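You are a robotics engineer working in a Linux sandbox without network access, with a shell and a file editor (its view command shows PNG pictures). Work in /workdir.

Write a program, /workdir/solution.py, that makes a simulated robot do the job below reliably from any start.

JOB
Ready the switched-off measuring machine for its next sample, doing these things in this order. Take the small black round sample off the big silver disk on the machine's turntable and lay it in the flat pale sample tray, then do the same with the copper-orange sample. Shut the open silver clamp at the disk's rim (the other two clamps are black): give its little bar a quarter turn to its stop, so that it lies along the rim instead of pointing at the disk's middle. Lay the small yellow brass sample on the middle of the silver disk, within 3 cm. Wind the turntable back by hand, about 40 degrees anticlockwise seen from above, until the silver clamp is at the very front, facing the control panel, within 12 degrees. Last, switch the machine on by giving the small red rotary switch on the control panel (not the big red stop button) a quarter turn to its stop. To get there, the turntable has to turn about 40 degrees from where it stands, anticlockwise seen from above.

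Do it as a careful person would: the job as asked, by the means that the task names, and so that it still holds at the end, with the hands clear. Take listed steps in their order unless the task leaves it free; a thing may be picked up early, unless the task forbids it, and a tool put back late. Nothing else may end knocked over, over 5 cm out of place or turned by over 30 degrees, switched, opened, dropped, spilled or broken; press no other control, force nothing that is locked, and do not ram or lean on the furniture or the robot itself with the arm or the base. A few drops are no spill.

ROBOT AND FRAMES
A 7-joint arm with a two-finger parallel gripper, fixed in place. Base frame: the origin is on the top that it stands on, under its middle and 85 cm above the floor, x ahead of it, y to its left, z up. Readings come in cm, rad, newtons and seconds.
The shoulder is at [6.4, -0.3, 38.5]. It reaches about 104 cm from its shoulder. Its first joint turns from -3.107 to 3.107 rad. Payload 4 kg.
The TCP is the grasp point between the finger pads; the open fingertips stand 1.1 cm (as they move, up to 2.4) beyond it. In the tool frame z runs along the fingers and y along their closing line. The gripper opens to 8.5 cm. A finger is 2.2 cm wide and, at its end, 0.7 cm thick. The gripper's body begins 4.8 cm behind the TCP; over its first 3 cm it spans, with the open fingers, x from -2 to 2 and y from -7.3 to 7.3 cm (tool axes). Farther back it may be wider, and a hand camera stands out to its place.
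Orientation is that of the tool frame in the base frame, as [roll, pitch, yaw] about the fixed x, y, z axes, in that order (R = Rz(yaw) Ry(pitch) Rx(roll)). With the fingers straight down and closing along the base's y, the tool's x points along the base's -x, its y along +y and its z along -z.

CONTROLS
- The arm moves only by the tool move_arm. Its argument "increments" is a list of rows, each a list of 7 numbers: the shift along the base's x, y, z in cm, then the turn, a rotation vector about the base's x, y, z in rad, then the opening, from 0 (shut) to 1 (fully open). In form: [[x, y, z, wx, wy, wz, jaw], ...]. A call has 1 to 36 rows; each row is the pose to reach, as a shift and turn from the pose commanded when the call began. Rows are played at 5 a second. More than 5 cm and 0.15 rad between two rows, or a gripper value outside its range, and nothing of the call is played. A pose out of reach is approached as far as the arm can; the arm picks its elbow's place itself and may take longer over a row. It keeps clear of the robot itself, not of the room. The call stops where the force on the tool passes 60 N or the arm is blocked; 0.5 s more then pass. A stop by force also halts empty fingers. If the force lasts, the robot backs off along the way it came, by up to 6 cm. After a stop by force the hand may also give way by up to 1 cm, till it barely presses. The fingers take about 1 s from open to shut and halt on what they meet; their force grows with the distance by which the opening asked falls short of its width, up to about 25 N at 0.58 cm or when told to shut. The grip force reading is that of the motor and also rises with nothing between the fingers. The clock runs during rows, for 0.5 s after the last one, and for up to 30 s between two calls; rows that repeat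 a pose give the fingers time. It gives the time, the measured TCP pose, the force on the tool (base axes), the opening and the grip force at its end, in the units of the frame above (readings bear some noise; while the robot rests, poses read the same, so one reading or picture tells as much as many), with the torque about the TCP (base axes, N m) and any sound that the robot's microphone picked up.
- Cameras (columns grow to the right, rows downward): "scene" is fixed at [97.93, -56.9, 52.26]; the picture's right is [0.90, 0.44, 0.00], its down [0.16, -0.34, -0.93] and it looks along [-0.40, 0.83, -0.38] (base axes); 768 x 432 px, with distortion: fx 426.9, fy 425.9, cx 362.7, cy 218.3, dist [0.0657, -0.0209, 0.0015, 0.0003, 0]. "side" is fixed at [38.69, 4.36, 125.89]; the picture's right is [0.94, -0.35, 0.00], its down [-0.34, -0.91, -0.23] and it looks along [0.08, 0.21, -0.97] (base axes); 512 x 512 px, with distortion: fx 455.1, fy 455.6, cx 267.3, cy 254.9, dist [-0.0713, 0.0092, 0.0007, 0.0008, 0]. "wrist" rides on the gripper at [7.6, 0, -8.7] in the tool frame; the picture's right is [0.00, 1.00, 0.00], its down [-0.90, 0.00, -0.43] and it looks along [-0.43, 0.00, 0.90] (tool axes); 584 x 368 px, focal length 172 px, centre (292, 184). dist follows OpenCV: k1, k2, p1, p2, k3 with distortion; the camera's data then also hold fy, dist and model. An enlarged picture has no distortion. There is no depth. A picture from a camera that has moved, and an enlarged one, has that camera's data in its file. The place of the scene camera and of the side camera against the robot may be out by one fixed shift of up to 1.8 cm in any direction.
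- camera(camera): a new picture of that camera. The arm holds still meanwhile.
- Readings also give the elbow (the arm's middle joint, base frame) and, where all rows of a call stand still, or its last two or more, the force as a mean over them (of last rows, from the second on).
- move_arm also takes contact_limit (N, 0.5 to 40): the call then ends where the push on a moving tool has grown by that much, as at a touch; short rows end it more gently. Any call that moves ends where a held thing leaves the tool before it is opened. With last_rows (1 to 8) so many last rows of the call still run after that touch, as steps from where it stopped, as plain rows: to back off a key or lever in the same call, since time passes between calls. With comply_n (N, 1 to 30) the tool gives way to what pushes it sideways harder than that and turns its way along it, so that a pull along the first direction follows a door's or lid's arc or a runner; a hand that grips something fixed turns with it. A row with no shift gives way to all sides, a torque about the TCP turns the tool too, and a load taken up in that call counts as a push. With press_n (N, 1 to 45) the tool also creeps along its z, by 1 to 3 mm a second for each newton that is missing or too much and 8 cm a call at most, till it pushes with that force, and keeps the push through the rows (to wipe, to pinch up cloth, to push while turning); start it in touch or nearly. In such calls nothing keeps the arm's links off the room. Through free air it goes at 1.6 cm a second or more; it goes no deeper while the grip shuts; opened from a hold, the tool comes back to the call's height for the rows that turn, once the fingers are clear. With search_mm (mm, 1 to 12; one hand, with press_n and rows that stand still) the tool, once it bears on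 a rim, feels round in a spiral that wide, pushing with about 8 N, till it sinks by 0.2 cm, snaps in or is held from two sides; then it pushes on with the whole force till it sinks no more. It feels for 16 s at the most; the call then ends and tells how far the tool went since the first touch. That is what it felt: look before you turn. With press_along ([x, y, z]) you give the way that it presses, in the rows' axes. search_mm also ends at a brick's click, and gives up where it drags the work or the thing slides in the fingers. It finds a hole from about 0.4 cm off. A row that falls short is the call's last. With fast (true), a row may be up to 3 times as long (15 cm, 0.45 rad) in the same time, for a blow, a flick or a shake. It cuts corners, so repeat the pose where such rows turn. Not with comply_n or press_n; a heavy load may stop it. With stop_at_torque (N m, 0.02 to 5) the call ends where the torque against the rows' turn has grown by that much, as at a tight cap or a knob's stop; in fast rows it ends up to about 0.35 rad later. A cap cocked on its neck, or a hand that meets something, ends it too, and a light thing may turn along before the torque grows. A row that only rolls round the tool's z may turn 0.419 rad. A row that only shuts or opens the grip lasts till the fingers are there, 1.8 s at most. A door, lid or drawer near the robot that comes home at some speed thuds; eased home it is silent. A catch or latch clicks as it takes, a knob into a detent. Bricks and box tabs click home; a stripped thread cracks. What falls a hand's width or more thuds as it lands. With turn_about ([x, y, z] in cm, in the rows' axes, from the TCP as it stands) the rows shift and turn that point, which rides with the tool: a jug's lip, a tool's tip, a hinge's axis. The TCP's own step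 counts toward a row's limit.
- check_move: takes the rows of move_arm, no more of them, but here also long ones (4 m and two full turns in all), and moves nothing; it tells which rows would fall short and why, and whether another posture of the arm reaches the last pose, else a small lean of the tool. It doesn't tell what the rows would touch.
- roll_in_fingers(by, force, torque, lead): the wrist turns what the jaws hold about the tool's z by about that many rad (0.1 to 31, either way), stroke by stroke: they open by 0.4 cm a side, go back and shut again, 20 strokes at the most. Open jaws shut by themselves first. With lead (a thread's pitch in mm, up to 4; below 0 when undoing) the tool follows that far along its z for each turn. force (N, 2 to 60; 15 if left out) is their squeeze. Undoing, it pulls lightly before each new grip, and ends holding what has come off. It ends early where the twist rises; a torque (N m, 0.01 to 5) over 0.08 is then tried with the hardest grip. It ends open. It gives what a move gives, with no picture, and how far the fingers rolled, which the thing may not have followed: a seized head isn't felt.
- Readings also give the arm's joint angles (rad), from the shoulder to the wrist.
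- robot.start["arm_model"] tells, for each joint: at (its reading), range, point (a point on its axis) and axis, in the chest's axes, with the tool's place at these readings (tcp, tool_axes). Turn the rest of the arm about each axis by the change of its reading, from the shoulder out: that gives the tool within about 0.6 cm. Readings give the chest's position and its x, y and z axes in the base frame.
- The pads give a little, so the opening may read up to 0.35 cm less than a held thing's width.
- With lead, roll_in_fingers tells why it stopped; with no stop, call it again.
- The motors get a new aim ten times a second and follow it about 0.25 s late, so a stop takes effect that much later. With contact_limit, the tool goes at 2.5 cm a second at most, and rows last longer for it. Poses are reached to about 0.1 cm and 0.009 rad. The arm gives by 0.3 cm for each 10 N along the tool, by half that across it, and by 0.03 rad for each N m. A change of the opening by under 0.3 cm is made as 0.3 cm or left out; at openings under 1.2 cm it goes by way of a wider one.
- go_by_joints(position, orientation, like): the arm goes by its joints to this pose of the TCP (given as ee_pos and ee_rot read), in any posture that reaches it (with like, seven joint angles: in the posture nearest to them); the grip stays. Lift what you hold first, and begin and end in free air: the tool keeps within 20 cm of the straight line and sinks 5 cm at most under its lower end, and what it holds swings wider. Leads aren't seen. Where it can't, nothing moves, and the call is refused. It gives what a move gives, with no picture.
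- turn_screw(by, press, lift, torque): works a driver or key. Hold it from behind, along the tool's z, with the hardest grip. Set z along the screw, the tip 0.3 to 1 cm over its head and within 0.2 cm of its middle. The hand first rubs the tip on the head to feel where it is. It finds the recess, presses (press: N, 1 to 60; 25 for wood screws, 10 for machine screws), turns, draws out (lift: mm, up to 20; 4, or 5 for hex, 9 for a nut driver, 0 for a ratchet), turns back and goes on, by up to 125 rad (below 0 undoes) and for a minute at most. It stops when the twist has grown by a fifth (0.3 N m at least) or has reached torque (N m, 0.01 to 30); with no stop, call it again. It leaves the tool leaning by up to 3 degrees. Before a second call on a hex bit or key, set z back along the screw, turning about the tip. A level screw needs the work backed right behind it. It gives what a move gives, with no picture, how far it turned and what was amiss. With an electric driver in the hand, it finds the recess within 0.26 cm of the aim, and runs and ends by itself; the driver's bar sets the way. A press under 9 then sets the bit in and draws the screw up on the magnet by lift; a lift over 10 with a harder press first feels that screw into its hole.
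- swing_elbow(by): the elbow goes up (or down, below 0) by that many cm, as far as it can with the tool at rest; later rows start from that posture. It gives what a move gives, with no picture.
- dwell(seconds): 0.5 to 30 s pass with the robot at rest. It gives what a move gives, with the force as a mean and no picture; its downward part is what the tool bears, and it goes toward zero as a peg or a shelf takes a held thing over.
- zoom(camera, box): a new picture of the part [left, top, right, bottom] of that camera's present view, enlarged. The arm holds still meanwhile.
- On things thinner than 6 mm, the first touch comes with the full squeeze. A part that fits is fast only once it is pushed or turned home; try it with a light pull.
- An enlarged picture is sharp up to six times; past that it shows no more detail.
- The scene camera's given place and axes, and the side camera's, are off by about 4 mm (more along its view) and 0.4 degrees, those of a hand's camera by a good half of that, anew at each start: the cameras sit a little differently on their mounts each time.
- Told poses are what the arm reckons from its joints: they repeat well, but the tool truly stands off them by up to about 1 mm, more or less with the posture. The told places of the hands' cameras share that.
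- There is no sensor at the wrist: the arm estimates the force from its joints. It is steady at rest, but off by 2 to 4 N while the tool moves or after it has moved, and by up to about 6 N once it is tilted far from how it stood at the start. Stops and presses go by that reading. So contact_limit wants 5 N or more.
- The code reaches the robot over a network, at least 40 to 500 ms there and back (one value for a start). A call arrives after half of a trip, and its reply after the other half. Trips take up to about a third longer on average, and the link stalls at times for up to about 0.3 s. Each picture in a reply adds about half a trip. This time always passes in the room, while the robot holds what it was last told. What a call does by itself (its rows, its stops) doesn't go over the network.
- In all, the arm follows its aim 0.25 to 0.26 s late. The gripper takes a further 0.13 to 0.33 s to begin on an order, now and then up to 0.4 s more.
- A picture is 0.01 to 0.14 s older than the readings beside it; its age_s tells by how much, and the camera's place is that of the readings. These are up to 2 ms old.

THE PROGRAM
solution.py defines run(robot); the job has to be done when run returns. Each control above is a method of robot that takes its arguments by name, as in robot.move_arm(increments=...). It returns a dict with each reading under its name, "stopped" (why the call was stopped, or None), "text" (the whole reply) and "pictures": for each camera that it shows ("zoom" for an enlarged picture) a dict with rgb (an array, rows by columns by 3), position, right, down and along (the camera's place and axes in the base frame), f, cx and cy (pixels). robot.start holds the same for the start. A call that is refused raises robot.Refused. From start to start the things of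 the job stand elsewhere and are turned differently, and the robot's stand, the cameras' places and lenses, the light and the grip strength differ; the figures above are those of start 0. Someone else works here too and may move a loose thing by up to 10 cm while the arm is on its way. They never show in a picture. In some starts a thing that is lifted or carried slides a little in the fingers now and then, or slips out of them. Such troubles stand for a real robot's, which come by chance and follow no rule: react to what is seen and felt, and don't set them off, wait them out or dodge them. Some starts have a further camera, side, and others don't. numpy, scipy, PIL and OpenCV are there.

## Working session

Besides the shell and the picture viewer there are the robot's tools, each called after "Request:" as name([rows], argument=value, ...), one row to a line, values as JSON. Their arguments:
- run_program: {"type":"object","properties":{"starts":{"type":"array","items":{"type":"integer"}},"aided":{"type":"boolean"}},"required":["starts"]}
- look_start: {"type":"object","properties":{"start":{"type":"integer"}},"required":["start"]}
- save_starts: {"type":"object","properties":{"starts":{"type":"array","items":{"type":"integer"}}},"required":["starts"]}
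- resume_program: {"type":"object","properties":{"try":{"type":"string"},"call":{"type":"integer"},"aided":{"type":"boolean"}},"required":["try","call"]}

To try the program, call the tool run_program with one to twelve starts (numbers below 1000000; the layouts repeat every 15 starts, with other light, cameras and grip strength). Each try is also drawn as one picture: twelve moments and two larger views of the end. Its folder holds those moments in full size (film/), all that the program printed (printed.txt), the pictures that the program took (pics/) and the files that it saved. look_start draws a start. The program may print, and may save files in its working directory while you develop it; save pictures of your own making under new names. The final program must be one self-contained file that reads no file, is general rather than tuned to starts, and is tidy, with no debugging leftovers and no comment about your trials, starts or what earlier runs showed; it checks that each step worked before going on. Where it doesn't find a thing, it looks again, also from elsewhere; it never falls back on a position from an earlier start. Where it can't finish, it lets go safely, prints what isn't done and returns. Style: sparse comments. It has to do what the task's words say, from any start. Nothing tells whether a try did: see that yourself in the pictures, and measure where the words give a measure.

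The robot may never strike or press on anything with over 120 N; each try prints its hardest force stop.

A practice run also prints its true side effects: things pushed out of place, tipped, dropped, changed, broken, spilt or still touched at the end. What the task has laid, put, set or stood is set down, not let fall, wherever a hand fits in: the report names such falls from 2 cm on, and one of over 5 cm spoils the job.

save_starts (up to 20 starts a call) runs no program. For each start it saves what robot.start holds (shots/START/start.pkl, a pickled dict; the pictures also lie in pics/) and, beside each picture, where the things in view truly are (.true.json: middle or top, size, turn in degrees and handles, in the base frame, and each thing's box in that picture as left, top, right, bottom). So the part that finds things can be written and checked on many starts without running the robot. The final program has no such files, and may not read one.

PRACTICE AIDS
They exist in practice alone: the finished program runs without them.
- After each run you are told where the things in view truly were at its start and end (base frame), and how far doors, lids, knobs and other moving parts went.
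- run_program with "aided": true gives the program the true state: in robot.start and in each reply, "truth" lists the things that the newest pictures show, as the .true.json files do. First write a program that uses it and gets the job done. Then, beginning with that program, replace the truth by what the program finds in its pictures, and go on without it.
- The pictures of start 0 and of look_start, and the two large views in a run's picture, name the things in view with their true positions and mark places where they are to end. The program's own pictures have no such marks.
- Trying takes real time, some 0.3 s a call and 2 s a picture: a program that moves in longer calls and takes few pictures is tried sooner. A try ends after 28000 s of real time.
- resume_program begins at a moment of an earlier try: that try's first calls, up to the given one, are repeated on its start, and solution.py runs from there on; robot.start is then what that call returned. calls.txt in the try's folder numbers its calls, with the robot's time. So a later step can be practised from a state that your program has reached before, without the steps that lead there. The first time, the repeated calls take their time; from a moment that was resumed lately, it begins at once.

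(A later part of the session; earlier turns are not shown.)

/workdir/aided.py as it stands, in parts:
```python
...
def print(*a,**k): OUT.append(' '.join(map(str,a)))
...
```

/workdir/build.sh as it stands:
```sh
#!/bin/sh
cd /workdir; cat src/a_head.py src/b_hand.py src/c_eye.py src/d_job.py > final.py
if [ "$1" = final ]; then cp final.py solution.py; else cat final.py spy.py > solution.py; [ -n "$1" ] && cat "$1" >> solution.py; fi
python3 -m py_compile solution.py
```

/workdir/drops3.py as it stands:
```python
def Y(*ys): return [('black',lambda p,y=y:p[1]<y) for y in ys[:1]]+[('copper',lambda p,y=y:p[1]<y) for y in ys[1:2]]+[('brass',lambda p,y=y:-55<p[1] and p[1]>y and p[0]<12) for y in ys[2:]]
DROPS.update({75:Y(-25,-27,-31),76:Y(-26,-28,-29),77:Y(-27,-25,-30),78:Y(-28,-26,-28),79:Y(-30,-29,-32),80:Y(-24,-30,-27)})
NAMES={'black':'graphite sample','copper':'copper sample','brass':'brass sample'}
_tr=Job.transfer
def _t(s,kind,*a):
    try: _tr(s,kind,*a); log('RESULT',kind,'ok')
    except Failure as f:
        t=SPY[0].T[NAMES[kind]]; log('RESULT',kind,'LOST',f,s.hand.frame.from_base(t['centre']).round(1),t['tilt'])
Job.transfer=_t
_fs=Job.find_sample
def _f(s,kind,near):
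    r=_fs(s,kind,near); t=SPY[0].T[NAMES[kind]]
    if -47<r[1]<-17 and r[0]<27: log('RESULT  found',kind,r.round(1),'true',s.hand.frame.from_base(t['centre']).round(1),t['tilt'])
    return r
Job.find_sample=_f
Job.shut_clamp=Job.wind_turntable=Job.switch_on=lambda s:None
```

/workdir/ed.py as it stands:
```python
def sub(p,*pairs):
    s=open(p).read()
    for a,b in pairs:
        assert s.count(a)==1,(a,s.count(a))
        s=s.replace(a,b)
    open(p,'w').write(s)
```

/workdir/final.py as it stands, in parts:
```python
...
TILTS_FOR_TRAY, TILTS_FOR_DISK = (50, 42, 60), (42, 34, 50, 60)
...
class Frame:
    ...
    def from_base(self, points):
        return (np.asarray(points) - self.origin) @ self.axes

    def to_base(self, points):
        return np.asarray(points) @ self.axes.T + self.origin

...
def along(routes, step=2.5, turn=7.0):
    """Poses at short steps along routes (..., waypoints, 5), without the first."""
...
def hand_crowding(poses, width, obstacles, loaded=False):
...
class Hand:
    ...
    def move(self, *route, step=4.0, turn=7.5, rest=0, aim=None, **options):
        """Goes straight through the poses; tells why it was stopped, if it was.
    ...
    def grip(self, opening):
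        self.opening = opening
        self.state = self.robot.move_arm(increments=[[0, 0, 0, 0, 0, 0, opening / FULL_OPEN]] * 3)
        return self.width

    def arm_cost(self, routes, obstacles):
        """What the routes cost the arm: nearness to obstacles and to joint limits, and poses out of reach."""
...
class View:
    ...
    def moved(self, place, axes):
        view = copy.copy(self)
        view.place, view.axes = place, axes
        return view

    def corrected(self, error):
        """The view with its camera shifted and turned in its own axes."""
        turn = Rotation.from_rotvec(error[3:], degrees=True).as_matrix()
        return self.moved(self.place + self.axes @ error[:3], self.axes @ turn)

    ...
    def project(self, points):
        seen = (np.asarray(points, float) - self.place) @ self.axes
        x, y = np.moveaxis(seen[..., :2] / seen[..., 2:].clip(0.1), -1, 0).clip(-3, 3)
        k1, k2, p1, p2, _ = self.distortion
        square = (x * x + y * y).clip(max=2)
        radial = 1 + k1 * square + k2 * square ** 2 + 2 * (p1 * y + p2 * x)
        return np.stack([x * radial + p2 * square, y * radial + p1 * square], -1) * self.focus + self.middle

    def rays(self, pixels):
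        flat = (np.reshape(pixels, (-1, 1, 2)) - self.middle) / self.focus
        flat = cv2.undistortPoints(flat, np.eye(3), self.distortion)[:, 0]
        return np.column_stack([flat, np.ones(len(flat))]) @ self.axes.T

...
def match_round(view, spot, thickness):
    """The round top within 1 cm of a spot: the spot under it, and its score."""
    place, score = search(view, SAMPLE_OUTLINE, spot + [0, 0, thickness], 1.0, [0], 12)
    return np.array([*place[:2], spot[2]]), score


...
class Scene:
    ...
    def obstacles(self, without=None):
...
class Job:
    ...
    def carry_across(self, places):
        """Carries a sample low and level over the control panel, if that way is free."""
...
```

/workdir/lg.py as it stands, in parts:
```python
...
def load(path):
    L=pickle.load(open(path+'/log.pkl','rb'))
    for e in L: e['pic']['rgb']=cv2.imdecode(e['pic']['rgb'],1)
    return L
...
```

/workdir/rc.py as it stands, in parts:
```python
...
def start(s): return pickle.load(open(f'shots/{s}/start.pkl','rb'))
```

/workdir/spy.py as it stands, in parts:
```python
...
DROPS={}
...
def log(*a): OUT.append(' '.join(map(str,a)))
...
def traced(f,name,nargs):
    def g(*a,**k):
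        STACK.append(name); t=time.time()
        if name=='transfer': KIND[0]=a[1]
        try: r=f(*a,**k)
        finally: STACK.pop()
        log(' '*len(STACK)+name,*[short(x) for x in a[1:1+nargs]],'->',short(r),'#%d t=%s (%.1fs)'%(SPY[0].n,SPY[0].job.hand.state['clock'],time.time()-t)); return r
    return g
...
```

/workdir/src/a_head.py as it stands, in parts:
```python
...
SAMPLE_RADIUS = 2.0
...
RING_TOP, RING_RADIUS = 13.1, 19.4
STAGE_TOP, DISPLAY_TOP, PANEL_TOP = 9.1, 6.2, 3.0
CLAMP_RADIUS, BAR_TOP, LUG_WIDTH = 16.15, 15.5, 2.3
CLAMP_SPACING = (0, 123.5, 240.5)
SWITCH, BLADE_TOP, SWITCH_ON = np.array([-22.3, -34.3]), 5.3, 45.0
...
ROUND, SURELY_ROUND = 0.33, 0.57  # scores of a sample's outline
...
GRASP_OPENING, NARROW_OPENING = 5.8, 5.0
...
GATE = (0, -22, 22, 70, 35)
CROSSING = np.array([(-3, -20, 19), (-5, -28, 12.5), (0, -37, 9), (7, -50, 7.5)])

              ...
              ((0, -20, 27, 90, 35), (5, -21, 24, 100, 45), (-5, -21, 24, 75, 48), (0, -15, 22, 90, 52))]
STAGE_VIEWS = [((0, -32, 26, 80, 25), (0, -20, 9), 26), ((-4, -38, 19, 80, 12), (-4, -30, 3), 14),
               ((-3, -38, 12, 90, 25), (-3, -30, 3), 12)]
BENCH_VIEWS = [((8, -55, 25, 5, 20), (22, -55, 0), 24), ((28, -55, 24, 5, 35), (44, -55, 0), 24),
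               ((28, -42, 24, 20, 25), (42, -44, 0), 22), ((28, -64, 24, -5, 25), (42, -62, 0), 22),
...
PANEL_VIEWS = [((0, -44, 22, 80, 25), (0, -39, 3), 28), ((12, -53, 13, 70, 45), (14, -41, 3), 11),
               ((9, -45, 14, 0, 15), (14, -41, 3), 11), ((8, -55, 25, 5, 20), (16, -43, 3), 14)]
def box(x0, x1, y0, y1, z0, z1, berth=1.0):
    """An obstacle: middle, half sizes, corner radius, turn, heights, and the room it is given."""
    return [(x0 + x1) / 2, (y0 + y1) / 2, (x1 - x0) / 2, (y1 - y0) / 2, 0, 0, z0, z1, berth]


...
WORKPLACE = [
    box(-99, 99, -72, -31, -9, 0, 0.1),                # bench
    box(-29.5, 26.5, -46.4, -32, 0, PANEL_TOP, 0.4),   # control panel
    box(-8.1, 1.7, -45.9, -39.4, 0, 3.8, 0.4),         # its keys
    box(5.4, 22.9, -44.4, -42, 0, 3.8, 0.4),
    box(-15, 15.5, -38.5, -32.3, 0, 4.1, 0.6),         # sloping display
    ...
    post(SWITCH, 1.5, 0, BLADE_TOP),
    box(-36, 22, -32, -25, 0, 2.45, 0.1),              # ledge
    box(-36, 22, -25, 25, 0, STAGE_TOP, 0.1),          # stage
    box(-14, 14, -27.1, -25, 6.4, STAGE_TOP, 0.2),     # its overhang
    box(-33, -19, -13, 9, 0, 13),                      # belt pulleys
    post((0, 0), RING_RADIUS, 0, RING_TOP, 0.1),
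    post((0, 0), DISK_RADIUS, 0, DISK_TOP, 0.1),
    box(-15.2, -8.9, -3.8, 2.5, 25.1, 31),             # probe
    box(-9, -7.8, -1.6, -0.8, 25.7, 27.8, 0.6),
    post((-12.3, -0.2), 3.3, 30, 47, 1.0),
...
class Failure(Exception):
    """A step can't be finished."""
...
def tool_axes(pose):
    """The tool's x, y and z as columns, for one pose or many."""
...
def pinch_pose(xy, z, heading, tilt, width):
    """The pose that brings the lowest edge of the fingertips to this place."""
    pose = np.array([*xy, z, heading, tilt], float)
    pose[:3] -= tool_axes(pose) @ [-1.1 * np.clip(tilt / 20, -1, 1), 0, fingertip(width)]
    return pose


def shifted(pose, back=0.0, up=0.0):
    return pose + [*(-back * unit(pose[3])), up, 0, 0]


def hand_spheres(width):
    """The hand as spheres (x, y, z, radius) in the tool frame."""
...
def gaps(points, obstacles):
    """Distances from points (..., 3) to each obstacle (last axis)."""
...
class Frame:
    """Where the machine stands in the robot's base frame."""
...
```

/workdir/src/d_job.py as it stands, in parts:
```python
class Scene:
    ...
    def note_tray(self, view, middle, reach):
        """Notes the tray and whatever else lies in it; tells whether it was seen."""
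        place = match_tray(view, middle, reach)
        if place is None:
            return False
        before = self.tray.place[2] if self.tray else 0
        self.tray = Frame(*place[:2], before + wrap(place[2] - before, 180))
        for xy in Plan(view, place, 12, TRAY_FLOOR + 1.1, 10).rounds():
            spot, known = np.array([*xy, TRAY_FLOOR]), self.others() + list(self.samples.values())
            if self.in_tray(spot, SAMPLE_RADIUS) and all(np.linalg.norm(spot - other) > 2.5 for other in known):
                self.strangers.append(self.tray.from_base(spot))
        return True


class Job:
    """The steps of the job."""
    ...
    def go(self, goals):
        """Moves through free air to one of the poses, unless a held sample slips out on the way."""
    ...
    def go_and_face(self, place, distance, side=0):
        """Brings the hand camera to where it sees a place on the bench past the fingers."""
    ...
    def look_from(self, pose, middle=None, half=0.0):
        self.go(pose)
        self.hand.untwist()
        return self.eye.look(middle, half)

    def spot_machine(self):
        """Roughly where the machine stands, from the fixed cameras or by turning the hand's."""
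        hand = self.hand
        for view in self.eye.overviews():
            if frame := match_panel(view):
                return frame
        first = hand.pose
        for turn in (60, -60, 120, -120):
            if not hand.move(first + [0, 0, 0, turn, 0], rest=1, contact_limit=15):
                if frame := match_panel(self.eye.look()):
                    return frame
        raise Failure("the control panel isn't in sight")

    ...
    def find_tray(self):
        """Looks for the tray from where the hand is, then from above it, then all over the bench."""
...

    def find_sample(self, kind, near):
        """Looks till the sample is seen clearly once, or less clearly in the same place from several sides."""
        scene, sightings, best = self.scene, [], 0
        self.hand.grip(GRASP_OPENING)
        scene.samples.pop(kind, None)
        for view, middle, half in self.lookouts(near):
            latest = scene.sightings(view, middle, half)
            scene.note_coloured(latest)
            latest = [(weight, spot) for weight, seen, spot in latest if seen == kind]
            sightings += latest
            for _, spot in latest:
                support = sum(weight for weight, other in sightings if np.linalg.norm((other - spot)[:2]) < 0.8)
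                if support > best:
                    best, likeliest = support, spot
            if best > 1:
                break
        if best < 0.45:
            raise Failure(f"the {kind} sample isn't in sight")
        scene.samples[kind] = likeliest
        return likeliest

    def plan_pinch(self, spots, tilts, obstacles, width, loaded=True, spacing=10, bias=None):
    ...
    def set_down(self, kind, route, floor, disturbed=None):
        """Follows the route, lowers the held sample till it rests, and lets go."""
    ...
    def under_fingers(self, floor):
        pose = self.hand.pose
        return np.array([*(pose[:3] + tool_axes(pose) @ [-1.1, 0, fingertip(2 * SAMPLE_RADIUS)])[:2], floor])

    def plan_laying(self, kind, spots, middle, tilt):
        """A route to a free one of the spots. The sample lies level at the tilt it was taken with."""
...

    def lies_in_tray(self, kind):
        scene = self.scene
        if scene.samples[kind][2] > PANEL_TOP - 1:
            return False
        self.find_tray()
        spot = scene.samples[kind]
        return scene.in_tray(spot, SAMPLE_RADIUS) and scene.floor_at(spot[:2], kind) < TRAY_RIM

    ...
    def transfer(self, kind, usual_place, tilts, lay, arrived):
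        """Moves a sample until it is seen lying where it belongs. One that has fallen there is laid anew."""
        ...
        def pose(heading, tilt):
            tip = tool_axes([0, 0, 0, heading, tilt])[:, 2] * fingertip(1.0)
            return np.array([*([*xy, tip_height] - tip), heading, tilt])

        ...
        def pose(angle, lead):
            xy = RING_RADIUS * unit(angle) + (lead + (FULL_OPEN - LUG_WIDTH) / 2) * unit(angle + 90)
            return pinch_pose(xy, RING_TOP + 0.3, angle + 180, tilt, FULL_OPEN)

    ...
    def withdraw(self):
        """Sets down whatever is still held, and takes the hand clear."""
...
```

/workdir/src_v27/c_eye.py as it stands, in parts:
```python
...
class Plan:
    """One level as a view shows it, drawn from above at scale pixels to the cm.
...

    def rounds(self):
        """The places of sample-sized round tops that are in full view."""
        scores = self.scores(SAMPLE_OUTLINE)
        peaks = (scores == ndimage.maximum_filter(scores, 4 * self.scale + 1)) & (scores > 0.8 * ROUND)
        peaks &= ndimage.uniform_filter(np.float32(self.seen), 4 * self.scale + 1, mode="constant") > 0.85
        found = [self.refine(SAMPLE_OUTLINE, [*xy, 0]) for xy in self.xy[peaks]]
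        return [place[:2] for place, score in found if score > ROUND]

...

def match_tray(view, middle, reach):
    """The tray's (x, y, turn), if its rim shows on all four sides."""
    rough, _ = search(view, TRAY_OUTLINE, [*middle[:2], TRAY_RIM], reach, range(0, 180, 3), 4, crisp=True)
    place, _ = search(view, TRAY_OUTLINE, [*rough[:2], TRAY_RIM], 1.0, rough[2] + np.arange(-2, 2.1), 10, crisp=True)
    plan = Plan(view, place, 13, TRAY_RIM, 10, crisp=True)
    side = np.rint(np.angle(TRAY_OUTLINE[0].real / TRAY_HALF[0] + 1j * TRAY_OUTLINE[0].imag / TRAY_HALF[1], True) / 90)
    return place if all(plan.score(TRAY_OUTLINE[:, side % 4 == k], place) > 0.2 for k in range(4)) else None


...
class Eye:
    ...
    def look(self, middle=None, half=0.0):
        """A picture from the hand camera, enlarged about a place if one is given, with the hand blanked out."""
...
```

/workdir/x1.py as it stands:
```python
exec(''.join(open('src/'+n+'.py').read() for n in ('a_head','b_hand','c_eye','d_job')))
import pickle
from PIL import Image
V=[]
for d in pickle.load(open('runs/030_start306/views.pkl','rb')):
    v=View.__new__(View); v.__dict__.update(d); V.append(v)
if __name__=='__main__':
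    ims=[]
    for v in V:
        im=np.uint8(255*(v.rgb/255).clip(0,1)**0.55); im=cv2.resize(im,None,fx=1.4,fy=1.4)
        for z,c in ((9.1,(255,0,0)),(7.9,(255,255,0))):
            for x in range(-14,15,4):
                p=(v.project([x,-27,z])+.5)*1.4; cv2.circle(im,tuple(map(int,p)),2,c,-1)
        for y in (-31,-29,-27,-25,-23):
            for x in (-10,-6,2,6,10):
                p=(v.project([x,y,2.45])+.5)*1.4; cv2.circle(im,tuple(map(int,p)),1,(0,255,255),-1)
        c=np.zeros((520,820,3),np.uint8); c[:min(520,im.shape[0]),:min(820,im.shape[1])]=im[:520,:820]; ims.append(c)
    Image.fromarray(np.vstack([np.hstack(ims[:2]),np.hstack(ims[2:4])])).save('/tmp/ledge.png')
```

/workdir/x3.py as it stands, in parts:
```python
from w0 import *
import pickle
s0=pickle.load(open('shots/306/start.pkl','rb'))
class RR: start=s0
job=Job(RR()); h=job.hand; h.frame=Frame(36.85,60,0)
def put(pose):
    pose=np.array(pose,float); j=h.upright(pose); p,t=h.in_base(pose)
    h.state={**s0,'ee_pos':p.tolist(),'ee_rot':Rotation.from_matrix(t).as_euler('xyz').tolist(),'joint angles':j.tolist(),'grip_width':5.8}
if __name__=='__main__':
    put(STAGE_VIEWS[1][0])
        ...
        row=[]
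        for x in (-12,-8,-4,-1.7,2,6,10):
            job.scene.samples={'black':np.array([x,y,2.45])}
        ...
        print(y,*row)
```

```bash
cd /workdir && python - <<'EOF'
from ed import sub
sub('src/a_head.py',
("""STAGE_TOP, DISPLAY_TOP, PANEL_TOP = 9.1, 6.2, 3.0
""","""STAGE_TOP, DISPLAY_TOP, PANEL_TOP = 9.1, 6.2, 3.0
LEDGE_TOP, GAP_Y = 2.45, -30.7  # the ledge in front of the stage, and the gap between it and the panel
"""),
("""    box(-36, 22, -32, -25, 0, 2.45, 0.1),              # ledge
""","""    box(-36, 22, -32, -25, 0, LEDGE_TOP, 0.1),         # ledge
"""),
("""STAGE_VIEWS = [((0, -32, 26, 80, 25), (0, -20, 9), 26), ((-4, -38, 19, 80, 12), (-4, -30, 3), 14),
               ((-3, -38, 12, 90, 25), (-3, -30, 3), 12)]
""","""LEDGE_VIEW = ((-3, -38, 12, 90, 25), (-3, -30, 3), 12)
STAGE_VIEWS = [((0, -32, 26, 80, 25), (0, -20, 9), 26), ((-4, -38, 19, 80, 12), (-4, -30, 3), 14), LEDGE_VIEW]
"""))
sub('src/c_eye.py',
("    def rounds(self):\n","    def rounds(self, least=ROUND):\n"),
("for place, score in found if score > ROUND]","for place, score in found if score > least]"),
("""def match_tray(view, middle, reach):
""","""def match_gap(view, x):
    \"\"\"The x within 10 cm of this one where the dark gap behind the panel is filled for a sample's width, if any.\"\"\"
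    plan = Plan(view, np.array([x, GAP_Y]), 12.5, PANEL_TOP, 10)
    line = np.log(plan.rgb[np.abs(plan.xy[:, 0, 1] - GAP_Y) < 0.45].mean((0, 2)))
    inside, beside = ndimage.uniform_filter1d(line, 41), ndimage.uniform_filter1d(line, 5)
    rise = inside[25:-25] - np.maximum(beside[:-50], beside[50:])
    return plan.xy[0, 25 + rise.argmax(), 0] if rise.max() > 0.45 else None


def match_tray(view, middle, reach):
"""))
sub('src/d_job.py',
("TRAY_FLOOR + 1.1, 10).rounds():\n","TRAY_FLOOR + 1.1, 10).rounds(0.41):  # the rim's corners score less\n"),
("    def find_sample(self, kind, near):\n","    def find_sample(self, kind, near, rescues=3):\n"),
("""        if best < 0.45:
            raise Failure(f"the {kind} sample isn't in sight")
        scene.samples[kind] = likeliest
        return likeliest
""","""        if best > 0.45:
            scene.samples[kind] = likeliest
            return likeliest
        if rescues and self.clear_gap(kind):
            return self.find_sample(kind, self.under_fingers(0), rescues - 1)
        raise Failure(f"the {kind} sample isn't in sight")

    def clear_gap(self, kind):
        \"\"\"Lays a sample that stands on edge behind the panel flat on the bench; tells whether one was seen there.\"\"\"
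        hand = self.hand
        x = match_gap(self.look_from(*LEDGE_VIEW), LEDGE_VIEW[1][0])
        if x is None:
            return False
        there = pinch_pose((x, GAP_Y), LEDGE_TOP + 0.1, 90, -3, 2 * SAMPLE_RADIUS)
        self.go(shifted(there, 0, 7))
        hand.move(there, step=0.4, rest=1, contact_limit=8)
        if abs(hand.grip(0) - 2 * SAMPLE_RADIUS) > 0.7:
            hand.grip(GRASP_OPENING)
        hand.move(shifted(there, 0, 12), step=1.2)
        self.lay_on_bench(kind, 60)
        return True
"""),
("""    def lies_in_tray(self, kind):
""","""    def lay_on_bench(self, kind, tilt):
        hand, middle = self.hand, np.array([25.0, -58, 0])
        spots = middle + np.array(list(itertools.product(range(-16, 17, 4), range(-8, 9, 4), [0])))
        for _ in range(3):
            if hand.loaded:
                self.go_and_face(middle, 29)
            if hand.loaded:
                self.set_down(kind, self.plan_laying(kind, spots, middle, tilt), 0)
            if not hand.loaded:
                return
        raise Failure(f"the {kind} sample can't be laid on the bench")

    def lies_in_tray(self, kind):
"""),
("""        hand = self.hand
        if not self.located:
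            return
        if hand.loaded:
            middle, tilt = np.array([25.0, -58, 0]), max(hand.pose[4], 45)
            spots = middle + np.array(list(itertools.product(range(-16, 17, 4), range(-8, 9, 4), [0])))
            self.go_and_face(middle, 29)
            self.set_down("held", self.plan_laying("held", spots, middle, tilt), 0)
        self.go(PANEL_VIEWS[0][0])
""","""        if self.located:
            self.lay_on_bench("held", max(self.hand.pose[4], 45))
            self.go(PANEL_VIEWS[0][0])
"""))
EOF
cat > x8.py <<'EOF'
from w0 import *
for d in ('032_start75','032_start76','032_start77','032_start78'):
    for e in load('runs/'+d):
        H.frame=Frame(*e['frame']); EY.mount_error=e['err']; H.state=e['state']
        if np.abs(H.pose-LEDGE_VIEW[0]).max()<1: print(d,e['n'],match_gap(look(e),-3))
for x in (-13,-8,-4.7,0,7):
    for t in (0,-3,-6):
        p=pinch_pose((x,GAP_Y),LEDGE_TOP+.1,90,t,4); S=hand_spheres(5.8); pts=p[:3]+S[:,:3]@tool_axes(p).T
        c=(gaps(pts,WORKPLACE)-S[:,3:]).min(0); o=np.argsort(c)[:4]; print(x,t,[(int(i),round(float(c[i]),2)) for i in o])
EOF
python x8.py
cat > drops4.py <<'EOF'
exec(open('/workdir/drops3.py').read())
def B(*ys): return [('brass',lambda p,y=y:-45<p[1] and p[1]>y and p[0]<12) for y in ys]
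DROPS.update({78:Y(-28,-26)+B(-28),79:Y(-32,-33)+B(-28),80:Y(-31,-34)+B(-27)})
Job.clear_gap=traced(Job.clear_gap,'RESULT clear_gap',1)
EOF
./build.sh drops4.py
```

```text
032_start75 44 None
032_start75 79 -4.8
032_start75 208 -4.8
032_start78 116 -4.5
-13 0 [(1, 0.24), (11, 0.41), (6, 0.45), (5, 0.45)]
-13 -3 [(1, 0.14), (5, 0.36), (6, 0.36), (4, 0.36)]
-13 -6 [(1, 0.08), (5, 0.24), (6, 0.24), (4, 0.24)]
-8 0 [(1, 0.24), (11, 0.41), (6, 0.45), (5, 0.45)]
-8 -3 [(1, 0.14), (5, 0.36), (6, 0.36), (4, 0.36)]
-8 -6 [(1, 0.08), (5, 0.24), (6, 0.24), (4, 0.24)]
-4.7 0 [(1, 0.24), (11, 0.41), (6, 0.45), (5, 0.45)]
-4.7 -3 [(1, 0.14), (5, 0.36), (6, 0.36), (4, 0.36)]
-4.7 -6 [(1, 0.08), (5, 0.24), (6, 0.24), (4, 0.24)]
0 0 [(1, 0.24), (11, 0.41), (6, 0.45), (5, 0.45)]
0 -3 [(1, 0.14), (5, 0.36), (6, 0.36), (4, 0.36)]
0 -6 [(1, 0.08), (5, 0.24), (6, 0.24), (4, 0.24)]
7 0 [(1, 0.24), (11, 0.41), (6, 0.45), (5, 0.45)]
7 -3 [(1, 0.14), (5, 0.36), (6, 0.36), (4, 0.36)]
7 -6 [(1, 0.08), (5, 0.24), (6, 0.24), (4, 0.24)]
```

```bash
cd /workdir && sed -i 's/LEDGE_TOP + 0.1, 90, -3, 2/LEDGE_TOP + 0.1, 90, 0, 2/' src/d_job.py && cat > resume1.py <<'EOF'

CASES={75:('black',(42.03,60.02,-0.08),[0.01,0.05,-0.23,-0.04,-0.03,0.04]),78:('brass',)+tuple(pickle.load(open('/workdir/case78.pkl','rb'))),306:('black',)+tuple(pickle.load(open('/workdir/case306.pkl','rb')))}
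Job.clear_gap=traced(Job.clear_gap,'RESULT clear_gap',1)
def _run(spy):
    n=int(os.getcwd().split('start')[-1].split('_')[0]); kind,frame,err=CASES[n]
    s0=pickle.load(open('/workdir/shots/%d/start.pkl'%n,'rb')); now=spy.start; spy.start=s0
    job=Job(spy); h=job.hand
    h.state={**s0,**now}; h.frame=Frame(*frame); job.eye.mount_error=np.array(err); job.located=True
    h.grip(GRASP_OPENING); job.find_tray()
    if kind=='black': job.transfer(kind,(-4,-28,0),TILTS_FOR_TRAY,job.lay_in_tray,job.lies_in_tray)
    else: job.transfer(kind,(-4,-28,0),TILTS_FOR_DISK,job.lay_on_disk,job.lies_on_disk)
    job.withdraw()
EOF
python - <<'EOF'
import pickle
for n,d in ((78,'032_start78'),(306,'031_start306')):
    e=pickle.load(open(f'runs/{d}/log.pkl','rb'))[-1]; pickle.dump((e['frame'],e['err']),open(f'case{n}.pkl','wb')); print(e['frame'],e['err'])
EOF
./build.sh resume1.py; grep -nE ' 14[5-9]\.| 15[0-2]\.' runs/032_start75/calls.txt | tr '\n' ';'; echo; grep -E ' 24[0-6]\.' runs/032_start78/calls.txt | tr '\n' ';'
```

```text
(np.float64(42.06167902298739), np.float64(59.967304988214494), np.float64(-0.03709558635520094)) [-0.13705464  0.27681689  0.22681331  0.00613024 -0.09693826  0.15985491]
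(np.float64(37.03394601578379), np.float64(60.04407887302169), np.float64(-0.022664466816036566)) [-0.03042179  0.03936555  0.42815011 -0.05492007 -0.00938822  0.21719285]
73:73 146.3 s move_arm;74:74 147.6 s move_arm;75:75 149.8 s move_arm;76:76 152.0 s move_arm;77:77 152.2 s zoom;
114 240.2 s move_arm;115 242.6 s move_arm;116 245.0 s move_arm;
```

Request:
save_starts(starts=[75,78])

```text
shots/75: start.pkl, pics/000_scene.true.json, pics/000_wrist.true.json, pics/000_side.true.json
shots/78: start.pkl, pics/000_scene.true.json, pics/000_wrist.true.json, pics/000_side.true.json
```

Request:
resume_program(try="032_start78", call=116, aided=true)

```text
start 78: the program ran to its end; ended at 350 s after 53 calls; force stops 0; side effects: none; picture: runs/034_start78/film.png
truly, at the start (base frame, cm): graphite sample middle [41.8, 60.0, 15.5], turned 0.0 degrees; sample tray middle [80.4, 20.3, 0.5], turned -113.0 degrees; copper sample middle [36.6, 68.2, 15.3], turned 100.0 degrees; front disk clamp middle [30.9, 48.1, 15.2], turned to 90.0 degrees (shut 0.0, open 90.0); brass sample middle [67.3, -4.0, 0.6], turned 161.0 degrees; middle of the circular disk top [41.8, 60.0, 14.8], turned -40.0 degrees; turntable middle [41.8, 60.0, 11.2], turned to -40.0 degrees (shut 0.0, open 360.0); mains switch middle [19.5, 25.7, 4.0], turned to 0.0 degrees (shut 0.0, open 90.0); black sensor lead middle [50.0, 58.0, 38.5]; black filter lead middle [50.6, 59.2, 39.1]; sensor drum middle [56.0, 59.7, 29.1], turned to 0.0 degrees (shut 0.0, open 10.0); emergency stop middle [62.8, 24.7, 5.5], slid to -0.0 (shut 0.0, open 0.6); home key middle [48.5, 16.8, 3.5], slid to -0.0 (shut 0.0, open 0.2); jog right key middle [42.2, 17.2, 3.5], slid to -0.0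 (shut 0.0, open 0.2); zero key middle [53.5, 16.8, 3.5], slid to -0.0 (shut 0.0, open 0.2); jog up key middle [38.6, 19.3, 3.5], slid to -0.0 (shut 0.0, open 0.2)
truly, at the end (base frame, cm): graphite sample middle [80.3, 17.1, 1.0], turned -71.0 degrees; sample tray middle [80.4, 20.3, 0.5], turned -113.0 degrees; copper sample middle [76.7, 13.8, 0.8], turned 42.0 degrees; front disk clamp middle [30.9, 48.1, 15.2], turned to 90.0 degrees (shut 0.0, open 90.0); brass sample middle [42.1, 59.9, 15.4], turned 113.0 degrees; middle of the circular disk top [41.8, 60.0, 14.8], turned -40.0 degrees; turntable middle [41.8, 60.0, 11.2], turned to -40.0 degrees (shut 0.0, open 360.0); mains switch middle [19.5, 25.7, 4.0], turned to 0.0 degrees (shut 0.0, open 90.0); jog right key middle [42.2, 17.2, 3.5], slid to -0.0 (shut 0.0, open 0.2); jog down key middle [38.6, 15.4, 3.5], slid to -0.0 (shut 0.0, open 0.2); jog up key middle [38.6, 19.3, 3.5], slid to -0.0 (shut 0.0, open 0.2); home key middle [48.5, 16.8, 3.5], slid to -0.0 (shut 0.0, open 0.2); jog left key middle [35.0, 17.2, 3.5], slid to -0.0 (shut 0.0, open 0.2); zero key middle [53.5, 16.8, 3.5], slid to -0.0 (shut 0.0, open 0.2); speed dial middle [28.8, 18.7, 4.0], turned to 60.0 degrees (shut 0.0, open 120.0); measure key middle [58.5, 16.8, 3.5], slid to -0.0 (shut 0.0, open 0.2)
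truly, parts that move: front disk clamp turns from 0 (shut) to 90 (open) degrees: 90 at the start, 90 to 90 on the way, 90 at the end; turntable turns from 0 (shut) to 360 (open) degrees: -40 at the start, -40 to -40 on the way, -40 at the end; mains switch turns from 0 (shut) to 90 (open) degrees: 0 at the start, 0 to 0 on the way, 0 at the end; sensor drum turns from 0 (shut) to 10 (open) degrees: 0 at the start, 0 to 0 on the way, 0 at the end; emergency stop slides from 0 (shut) to 6 (open) mm: -0 at the start, -0 to -0 on the way, -0 at the end; home key slides from 0 (shut) to 2 (open) mm: -0 at the start, -0 to -0 on the way, -0 at the end; jog right key slides from 0 (shut) to 2 (open) mm: -0 at the start, -0 to -0 on the way, -0 at the end; zero key slides from 0 (shut) to 2 (open) mm: -0 at the start, -0 to -0 on the way, -0 at the end
```

Request:
resume_program(try="032_start75", call=76, aided=true)

```text
start 75: the program ran to its end; ended at 301 s after 68 calls; force stops 0; side effects: none; picture: runs/035_start75/film.png
truly, at the start (base frame, cm): graphite sample middle [41.8, 60.0, 15.5], turned 0.0 degrees; sample tray middle [77.8, 8.1, 0.5], turned 94.0 degrees; copper sample middle [37.3, 48.7, 15.3], turned 80.0 degrees; front disk clamp middle [30.9, 48.1, 15.2], turned to 90.0 degrees (shut 0.0, open 90.0); brass sample middle [93.5, 0.8, 0.6], turned -24.0 degrees; middle of the circular disk top [41.8, 60.0, 14.8], turned -40.0 degrees; turntable middle [41.8, 60.0, 11.2], turned to -40.0 degrees (shut 0.0, open 360.0); mains switch middle [19.5, 25.7, 4.0], turned to 0.0 degrees (shut 0.0, open 90.0); arm head middle [22.0, 65.3, 44.2], slid to 0.0 (shut 0.0, open 7.2); black trigger lead middle [25.5, 63.0, 59.9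]; second belt pulley middle [19.4, 49.8, 11.3], turned to 358.1 degrees (shut 0.0, open 360.0); grey probe lead middle [24.9, 64.1, 63.9]; black sensor lead middle [50.0, 58.0, 38.5]; blue air hose middle [-1.4, 49.7, 19.7]; grey shutter lead middle [24.8, 65.4, 63.2]; black filter lead middle [50.6, 59.2, 39.1]
truly, at the end (base frame, cm): graphite sample middle [76.6, 9.0, 1.0], turned 166.0 degrees; sample tray middle [77.8, 8.1, 0.5], turned 94.0 degrees; copper sample middle [37.3, 48.7, 15.3], turned 79.0 degrees; front disk clamp middle [30.9, 48.1, 15.2], turned to 90.0 degrees (shut 0.0, open 90.0); brass sample middle [93.5, 0.8, 0.6], turned -24.0 degrees; middle of the circular disk top [41.8, 60.0, 14.8], turned -40.0 degrees; turntable middle [41.8, 60.0, 11.2], turned to -40.0 degrees (shut 0.0, open 360.0); mains switch middle [19.5, 25.7, 4.0], turned to 0.0 degrees (shut 0.0, open 90.0); jog right key middle [42.2, 17.2, 3.5], slid to -0.0 (shut 0.0, open 0.2); jog down key middle [38.6, 15.4, 3.5], slid to -0.0 (shut 0.0, open 0.2); jog up key middle [38.6, 19.3, 3.5], slid to -0.0 (shut 0.0, open 0.2); home key middle [48.5, 16.8, 3.5], slid to -0.0 (shut 0.0, open 0.2); jog left key middle [35.0, 17.2, 3.5], slid to -0.0 (shut 0.0, open 0.2); zero key middle [53.5, 16.8, 3.5], slid to -0.0 (shut 0.0, open 0.2); speed dial middle [28.8, 18.7, 4.0], turned to 60.0 degrees (shut 0.0, open 120.0); measure key middle [58.5, 16.8, 3.5], slid to -0.0 (shut 0.0, open 0.2)
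truly, parts that move: front disk clamp turns from 0 (shut) to 90 (open) degrees: 90 at the start, 90 to 90 on the way, 90 at the end; turntable turns from 0 (shut) to 360 (open) degrees: -40 at the start, -40 to -40 on the way, -40 at the end; mains switch turns from 0 (shut) to 90 (open) degrees: 0 at the start, 0 to 0 on the way, 0 at the end; arm head slides from 0 (shut) to 72 (open) mm: 0 at the start, 0 to 0 on the way, 0 at the end; second belt pulley turns from 0 (shut) to 360 (open) degrees: 358.1 at the start, 358.1 to 358.1 on the way, 358.1 at the end; jog right key slides from 0 (shut) to 2 (open) mm: -0 at the start, -0 to -0 on the way, -0 at the end; jog down key slides from 0 (shut) to 2 (open) mm: -0 at the start, -0 to -0 on the way, -0 at the end; jog up key slides from 0 (shut) to 2 (open) mm: -0 at the start, -0 to -0 on the way, -0 at the end
```

Request:
resume_program(try="028_start306", call=39, aided=true)

```text
start 306: the program ran to its end; ended at 256 s after 128 calls; force stops 0; side effects: sample graphite was dropped, not set down; graphite sample was let fall 13 cm into its place; picture: runs/036_start306/film.png
truly, at the start (base frame, cm): graphite sample middle [36.8, 60.0, 15.5], turned 0.0 degrees; sample tray middle [89.3, 3.2, 0.5], turned 123.0 degrees; copper sample middle [33.3, 48.9, 15.3], turned -25.0 degrees; front disk clamp middle [25.9, 48.1, 15.2], turned to 90.0 degrees (shut 0.0, open 90.0); brass sample middle [52.7, 0.6, 0.6], turned -82.0 degrees; middle of the circular disk top [36.8, 60.0, 14.8], turned -40.0 degrees; turntable middle [36.8, 60.0, 11.2], turned to -40.0 degrees (shut 0.0, open 360.0); mains switch middle [14.5, 25.7, 4.0], turned to 0.0 degrees (shut 0.0, open 90.0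); black sensor lead middle [45.0, 58.0, 38.5]; black filter lead middle [45.6, 59.2, 39.1]; sensor drum middle [51.0, 59.7, 29.1], turned to 0.0 degrees (shut 0.0, open 10.0); sensor head middle [60.6, 63.8, 42.7], slid to 0.0 (shut 0.0, open 5.0); right disk clamp middle [52.8, 57.5, 15.2], turned to -0.0 degrees (shut 0.0, open 90.0); circular disk middle [36.8, 60.0, 14.6], turned -40.0 degrees; emergency stop middle [57.8, 24.7, 5.5], slid to -0.0 (shut 0.0, open 0.6); arm head middle [17.0, 65.3, 44.2], slid to 0.0 (shut 0.0, open 7.2)
truly, at the end (base frame, cm): graphite sample middle [35.1, 32.0, 3.1], turned -57.0 degrees; sample tray middle [89.3, 3.2, 0.5], turned 123.0 degrees; copper sample middle [33.3, 48.9, 15.3], turned -25.0 degrees; front disk clamp middle [25.9, 48.1, 15.2], turned to 90.0 degrees (shut 0.0, open 90.0); brass sample middle [52.7, 0.6, 0.6], turned -82.0 degrees; middle of the circular disk top [36.8, 60.0, 14.8], turned -40.0 degrees; turntable middle [36.8, 60.0, 11.2], turned to -40.0 degrees (shut 0.0, open 360.0); mains switch middle [14.5, 25.7, 4.0], turned to 0.0 degrees (shut 0.0, open 90.0); jog up key middle [33.6, 19.3, 3.5], slid to -0.0 (shut 0.0, open 0.2); jog right key middle [37.2, 17.2, 3.5], slid to -0.0 (shut 0.0, open 0.2); jog left key middle [30.0, 17.2, 3.5], slid to -0.0 (shut 0.0, open 0.2); jog down key middle [33.6, 15.4, 3.5], slid to -0.0 (shut 0.0, open 0.2); speed dial middle [23.8, 18.7, 4.0], turned to 60.0 degrees (shut 0.0, open 120.0); home key middle [43.5, 16.8, 3.5], slid to -0.0 (shut 0.0, open 0.2); zero key middle [48.5, 16.8, 3.5], slid to -0.0 (shut 0.0, open 0.2); axis dial middle [14.2, 18.7, 4.0], turned to 0.0 degrees (shut 0.0, open 120.0)
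truly, parts that move: front disk clamp turns from 0 (shut) to 90 (open) degrees: 90 at the start, 90 to 90 on the way, 90 at the end; turntable turns from 0 (shut) to 360 (open) degrees: -40 at the start, -40 to -40 on the way, -40 at the end; mains switch turns from 0 (shut) to 90 (open) degrees: 0 at the start, 0 to 0 on the way, 0 at the end; sensor drum turns from 0 (shut) to 10 (open) degrees: 0 at the start, 0 to 0 on the way, 0 at the end; sensor head slides from 0 (shut) to 50 (open) mm: 0 at the start, 0 to 0 on the way, 0 at the end; right disk clamp turns from 0 (shut) to 90 (open) degrees: -0 at the start, -0 to -0 on the way, -0 at the end; emergency stop slides from 0 (shut) to 6 (open) mm: -0 at the start, -0 to -0 on the way, -0 at the end; arm head slides from 0 (shut) to 72 (open) mm: 0 at the start, 0 to 0 on the way, 0 at the end
Traceback (most recent call last):
  File "solution.py", line 1270, in run
    try: _run(spy)
         ~~~~^^^^^
  File "solution.py", line 1283, in _run
    if kind=='black': job.transfer(kind,(-4,-28,0),TILTS_FOR_TRAY,job.lay_in_tray,job.lies_in_tray)
                      ~~~~~~~~~~~~^^^^^^^^^^^^^^^^^^^^^^^^^^^^^^^^^^^^^^^^^^^^^^^^^^^^^^^^^^^^^^^^^
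  File "solution.py", line 1252, in g
    try: r=f(*a,**k)
           ~^^^^^^^^
  File "solution.py", line 1085, in transfer
    raise Failure(f"the {kind} sample isn't in its place")
<run_path>.Failure: the black sample isn't in its place
```

```bash
cd /workdir && grep -vE 'match_tray' runs/036_start306/log.txt | head -24 | cut -c1-190; grep -E 'STOP|SOUND|RESULT' runs/034_start78/log.txt runs/035_start75/log.txt | cut -c1-200
```

```text
find_tray -> None #6 t=80.3 (5.8s)
  sightings -> ((1.41,copper,[ -3.58 -11.17  14.8 ])) #10 t=89.5 (0.6s)
  sightings -> ((0.48,black,[ -1.78 -27.99   2.45])) #12 t=91.8 (0.3s)
  sightings -> ((1.07,black,[ -1.8  -28.03   2.45])) #14 t=94.1 (0.3s)
 find_sample black [ -4. -28.   0.] -> [ -1.8  -28.03   2.45] #14 t=94.1 (8.1s)
  plan_pinch -> None #14 t=94.1 (0.2s)
  plan_pinch -> [ -1.79 -28.38   5.07  90.62  34.  ] #14 t=94.1 (0.8s)
    round [ -1.76 -28.01   2.45] 0.64
    round [ -1.77 -28.05   2.45] 0.58
   STOP 20 move_arm stopped in row 4: the force on the tool changed by as much as was asked; the commanded pos [ -1.78 -29.28   7.21] 5.01 103.7
 pick black -> False #21 t=105.8 (7.3s)
  sightings -> ((1.35,copper,[ -3.6  -11.17  14.8 ])) #24 t=109.3 (0.7s)
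  sightings -> ((0.51,black,[ -1.78 -27.98   2.45])) #26 t=111.7 (0.3s)
  sightings -> ((1.06,black,[ -1.78 -28.01   2.45])) #28 t=113.9 (0.2s)
 find_sample black [ -1.8  -28.03   2.45] -> [ -1.78 -28.01   2.45] #28 t=113.9 (5.5s)
  plan_pinch -> None #28 t=113.9 (0.2s)
  plan_pinch -> [ -1.77 -28.36   5.07  90.62  34.  ] #28 t=113.9 (0.8s)
    round [ -1.77 -27.99   2.45] 0.59
    round [ -1.74 -28.04   2.45] 0.56
   STOP 34 move_arm stopped in row 4: the force on the tool changed by as much as was asked; the commanded pos [ -1.57 -29.3    7.1 ] 5.07 123.4
 pick black -> False #35 t=125.6 (7.2s)
  sightings -> ((1.35,copper,[ -3.55 -11.15  14.8 ])) #38 t=129.0 (0.8s)
  sightings -> ((0.66,black,[ -1.77 -28.03   2.45])) #40 t=131.6 (0.4s)
  sightings -> ((1.00,black,[ -1.79 -28.01   2.45])) #42 t=133.7 (0.2s)
runs/034_start78/log.txt:   STOP 47 move_arm stopped in row 7: the force on the tool changed by as much as was asked; the commanded pos [ 0.04 -0.71 17.67] 3.95 339.9
runs/035_start75/log.txt:   STOP 43 move_arm stopped in row 5: the held thing left the tool; the commanded pose is now the measured one [ 18.47 -64.24  10.95] 0.32 246.7
runs/035_start75/log.txt:   SOUND heard: thud 246.7
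runs/035_start75/log.txt:  RESULT clear_gap black -> True #43 t=246.7 (11.9s)
runs/035_start75/log.txt:   STOP 60 move_arm stopped in row 20: the force on the tool changed by as much as was asked; the commanded po [ 33.88 -50.84   2.73] 3.96 287.9
```

```bash
cd /workdir && cat > x9.py <<'EOF'
from x1 import *
np.set_printoptions(precision=2,suppress=True)
fr,err=pickle.load(open('case306.pkl','rb')); old,new=Frame(36.85,60,0),Frame(*fr)
W=[v.moved(new.from_base(old.to_base(v.place)),new.axes.T@old.axes@v.axes).corrected(err) for v in V]
off={0:(0,0),1:(820,0),2:(0,520),3:(820,520)}
C={0:[(450,108),(480,145),(510,178),(545,200),(580,208),(620,202),(680,172),(740,135),(810,103)],1:[(1240,76),(1280,107),(1330,145),(1380,174),(1415,180),(1470,167),(1540,120),(1600,75)],
2:[(195,598),(212,625),(240,665),(262,685),(292,693),(340,675),(400,630),(470,600),(540,592),(620,597),(700,592),(770,565),(810,530)],3:[(1280,728),(1298,750),(1325,780),(1355,797),(1385,802),(1440,797),(1500,783),(1570,770),(1635,763)]}
C={i:(np.array(c)-off[i])/1.4-.5 for i,c in C.items()}
for x in (-0.5,0,0.5,1,2,3,4,5,6,7,8,10):
    def f(p):
        r=[]
        for i,c in C.items():
            u,v=W[i].project([x,*p]); r.append(v-np.interp(u,c[:,0],c[:,1]) if c[0,0]-5<u<c[-1,0]+5 else 0)
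        return r
    s=least_squares(f,[-28,6]); print(x,s.x,np.array(s.fun).round(1))
def tri(*obs):
    A=np.zeros((3,3)); b=np.zeros(3)
    for i,x,y in obs:
        p=(np.array([x,y])-off[i])/1.4-.5; r=W[i].rays(p)[0]; r/=np.linalg.norm(r)
        M=np.eye(3)-np.outer(r,r); A+=M; b+=M@W[i].place
    return np.linalg.solve(A,b)
print('top edge',tri((0,410,38),(3,1227,701)),'bottom edge',tri((0,410,143),(1,1232,106),(3,1227,750)),'display',tri((0,410,308),(1,1232,240),(3,1227,912)))
print(match_round(W[3],np.array([-1.75,-28,2.45]),1.4))
EOF
python x9.py
```

```text
-0.5 [-25.9    5.65] [ 3.8 -2.  -1.2 -0.6]
0 [-26.34   5.45] [ 1.8 -0.5 -2.5  1.5]
0.5 [-26.94   5.38] [ 0.1  0.5 -2.7  2.6]
1 [-27.38   5.31] [ 0.6  0.4 -1.9  1.1]
2 [-28.05   5.36] [ 0.4 -0.1 -0.2 -0.2]
3 [-28.56   5.83] [-0.2 -0.3  0.5  0.1]
4 [-28.74   6.5 ] [ 0.3  1.6 -2.  -0.4]
5 [-28.84   7.36] [ 1.3  0.8 -1.5 -1.2]
6 [-28.79   8.06] [ 2.9  0.  -1.7 -1.9]
7 [-28.74   8.57] [ 4.2  0.  -2.5 -2.7]
8 [-28.8    8.84] [ 0.  0. -0.  0.]
10 [-28.91   9.15] [ 0.  0. -0.  0.]
top edge [ -2.18 -26.97   9.06] bottom edge [ -2.19 -27.08   6.47] display [ -2.2  -32.42   6.35]
(array([ -1.79, -28.04,   2.45]), np.float64(0.7012430794554595))
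```

```bash
cd /workdir && python - <<'EOF'
from ed import sub
sub('src/a_head.py',
("""    box(-14, 14, -27.1, -25, 6.4, STAGE_TOP, 0.2),     # its overhang
""","""    box(-14, 14, -27.1, -25, 6.4, STAGE_TOP, 0.2),     # its overhang
    box(-0.4, 0.6, -27.2, -25, 5.0, 5.9, 0.1),         # its cables
    box(0.6, 1.5, -27.9, -26.7, 5.0, 5.7, 0.1),
    box(1.5, 3.3, -28.8, -27.4, 5.0, 6.3, 0.1),
    box(3.3, 14, -29.3, -27.1, 5.5, 9.5, 0.1),
"""))
EOF
sed -i 's/for x in (-12,-8,-4,-1.7,2,6,10)/for x in (-10,-7,-5,-4,-3,-1.8,0,3)/' x3.py; python x3.py
cat > x10.py <<'EOF'
from x3 import *
import x3
for org in (36.85,41.85):
  h.frame=Frame(org,60,0)
  for name,C in (('old',[(-3,-20,19),(-5,-28,12.5),(0,-37,9),(7,-50,7.5)]),('new',[(-6,-20,19),(-8,-28,12.5),(-2,-37,9),(7,-50,7.5)]),('new2',[(-7,-20,19),(-9,-28,12.5),(-2,-37,9),(7,-50,7.5)])):
    out=[]
    for pose,places in [((0,-7,23,92,50),C),((-1,-18,23,110,50),C),((8,-9,23,70,50),C),((-9,-3,22,95,54),C),((0,2,20,85,60),C),((20,-57,8.5,10,42),C[:0:-1]),((45,-59,8.5,0,42),C[:0:-1])]:
        put(pose); h.state['grip_width']=4; h.opening=0; got=[]
        h.move=lambda *r,**k: got.append(r)
        job.carry_across(np.array(places,float))
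        if not got: out.append('   none    '); continue
        r=np.array([h.pose,*got[0]]); ob=job.scene.obstacles()
        out.append('%3d/%2d %.1f'%(r[1][3],r[1][4],h.arm_cost(r[None],ob)[0]+hand_crowding(along(r,2),4,ob,True).max()))
    print(org,name,*out,sep=' | ')
EOF
python x10.py
```

```text
-26.9  94/42n b2.6  91/42n b2.6  91/42n b2.6    -       -       -       -       -   
-27.4  91/34n b1.7  93/42  b1.7  91/42  b1.7    -       -       -       -       -   
-28  90/34n b0.9  90/34n b0.9  91/34n b0.9  83/34n b0.9    -       -       -       -   
-28.6  90/22n b0.9  89/22n b0.9  90/22n b0.9  89/22n b0.9  79/34n b0.9    -       -       -   
-29.2  89/22n b0.0  89/22n b0.0  89/22n b0.0  88/22n b0.0  87/22n b0.0  68/34n b0.9  66/34n b0.9    -   
-29.8  89/22n b0.0  91/22n b0.0  89/22n b0.0  91/22n b0.0  90/22n b0.0  77/22n b0.9  75/22n b0.9    -   
36.85 | old |  90/49 1.0 | 120/50 1.0 | 105/50 0.6 | 105/54 0.5 | 105/59 0.4 | 105/41 0.7 | 105/42 0.9
36.85 | new | 105/49 0.9 | 135/50 0.8 | 105/50 0.7 | 105/54 0.6 | 105/59 0.5 | 105/41 0.7 | 105/42 0.9
36.85 | new2 | 105/49 0.9 | 135/50 0.9 | 120/50 0.5 | 105/54 0.7 | 105/59 0.5 | 120/41 0.7 | 120/42 0.9
41.85 | old |  90/49 0.7 | 120/50 0.7 |  90/50 0.6 |  90/54 0.6 |  90/59 0.5 |  90/41 0.6 |  90/42 0.8
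41.85 | new | 105/49 0.6 | 120/50 0.7 | 105/50 0.6 | 105/54 0.5 |  90/59 0.6 | 105/41 0.6 |  90/42 0.8
41.85 | new2 | 105/49 0.6 | 120/50 0.7 | 105/50 0.6 | 105/54 0.5 | 105/59 0.5 | 105/41 0.6 | 105/42 0.9
```

```bash
cd /workdir && python - <<'EOF'
from ed import sub
sub('src/a_head.py',
("CROSSING = np.array([(-3, -20, 19), (-5, -28, 12.5), (0, -37, 9), (7, -50, 7.5)])","CROSSING = np.array([(-6.5, -20, 19), (-8.5, -28, 12.5), (-2, -37, 9), (7, -50, 7.5)])"),
("LEDGE_VIEW = ((-3, -38, 12, 90, 25), (-3, -30, 3), 12)","LEDGE_VIEW = ((-5, -38, 12, 90, 25), (-5, -30, 3), 12)"))
EOF
cat > drops4.py <<'EOF'
exec(open('/workdir/drops3.py').read())
def B(*ys): return [('brass',lambda p,y=y:-45<p[1] and p[1]>y and p[0]<12) for y in ys]
DROPS.update({81:Y(-31,-33)+B(-28),82:Y(-33,-35)+B(-27),83:Y(-35,-21)+B(-31),84:Y(-20,-38)+B(-34),85:Y(-32,-30)+B(-26),86:Y(-39,-32)+B(-40)})
Job.clear_gap=traced(Job.clear_gap,'RESULT clear_gap',1)
EOF
./build.sh drops4.py
```

```text
(no output)
```

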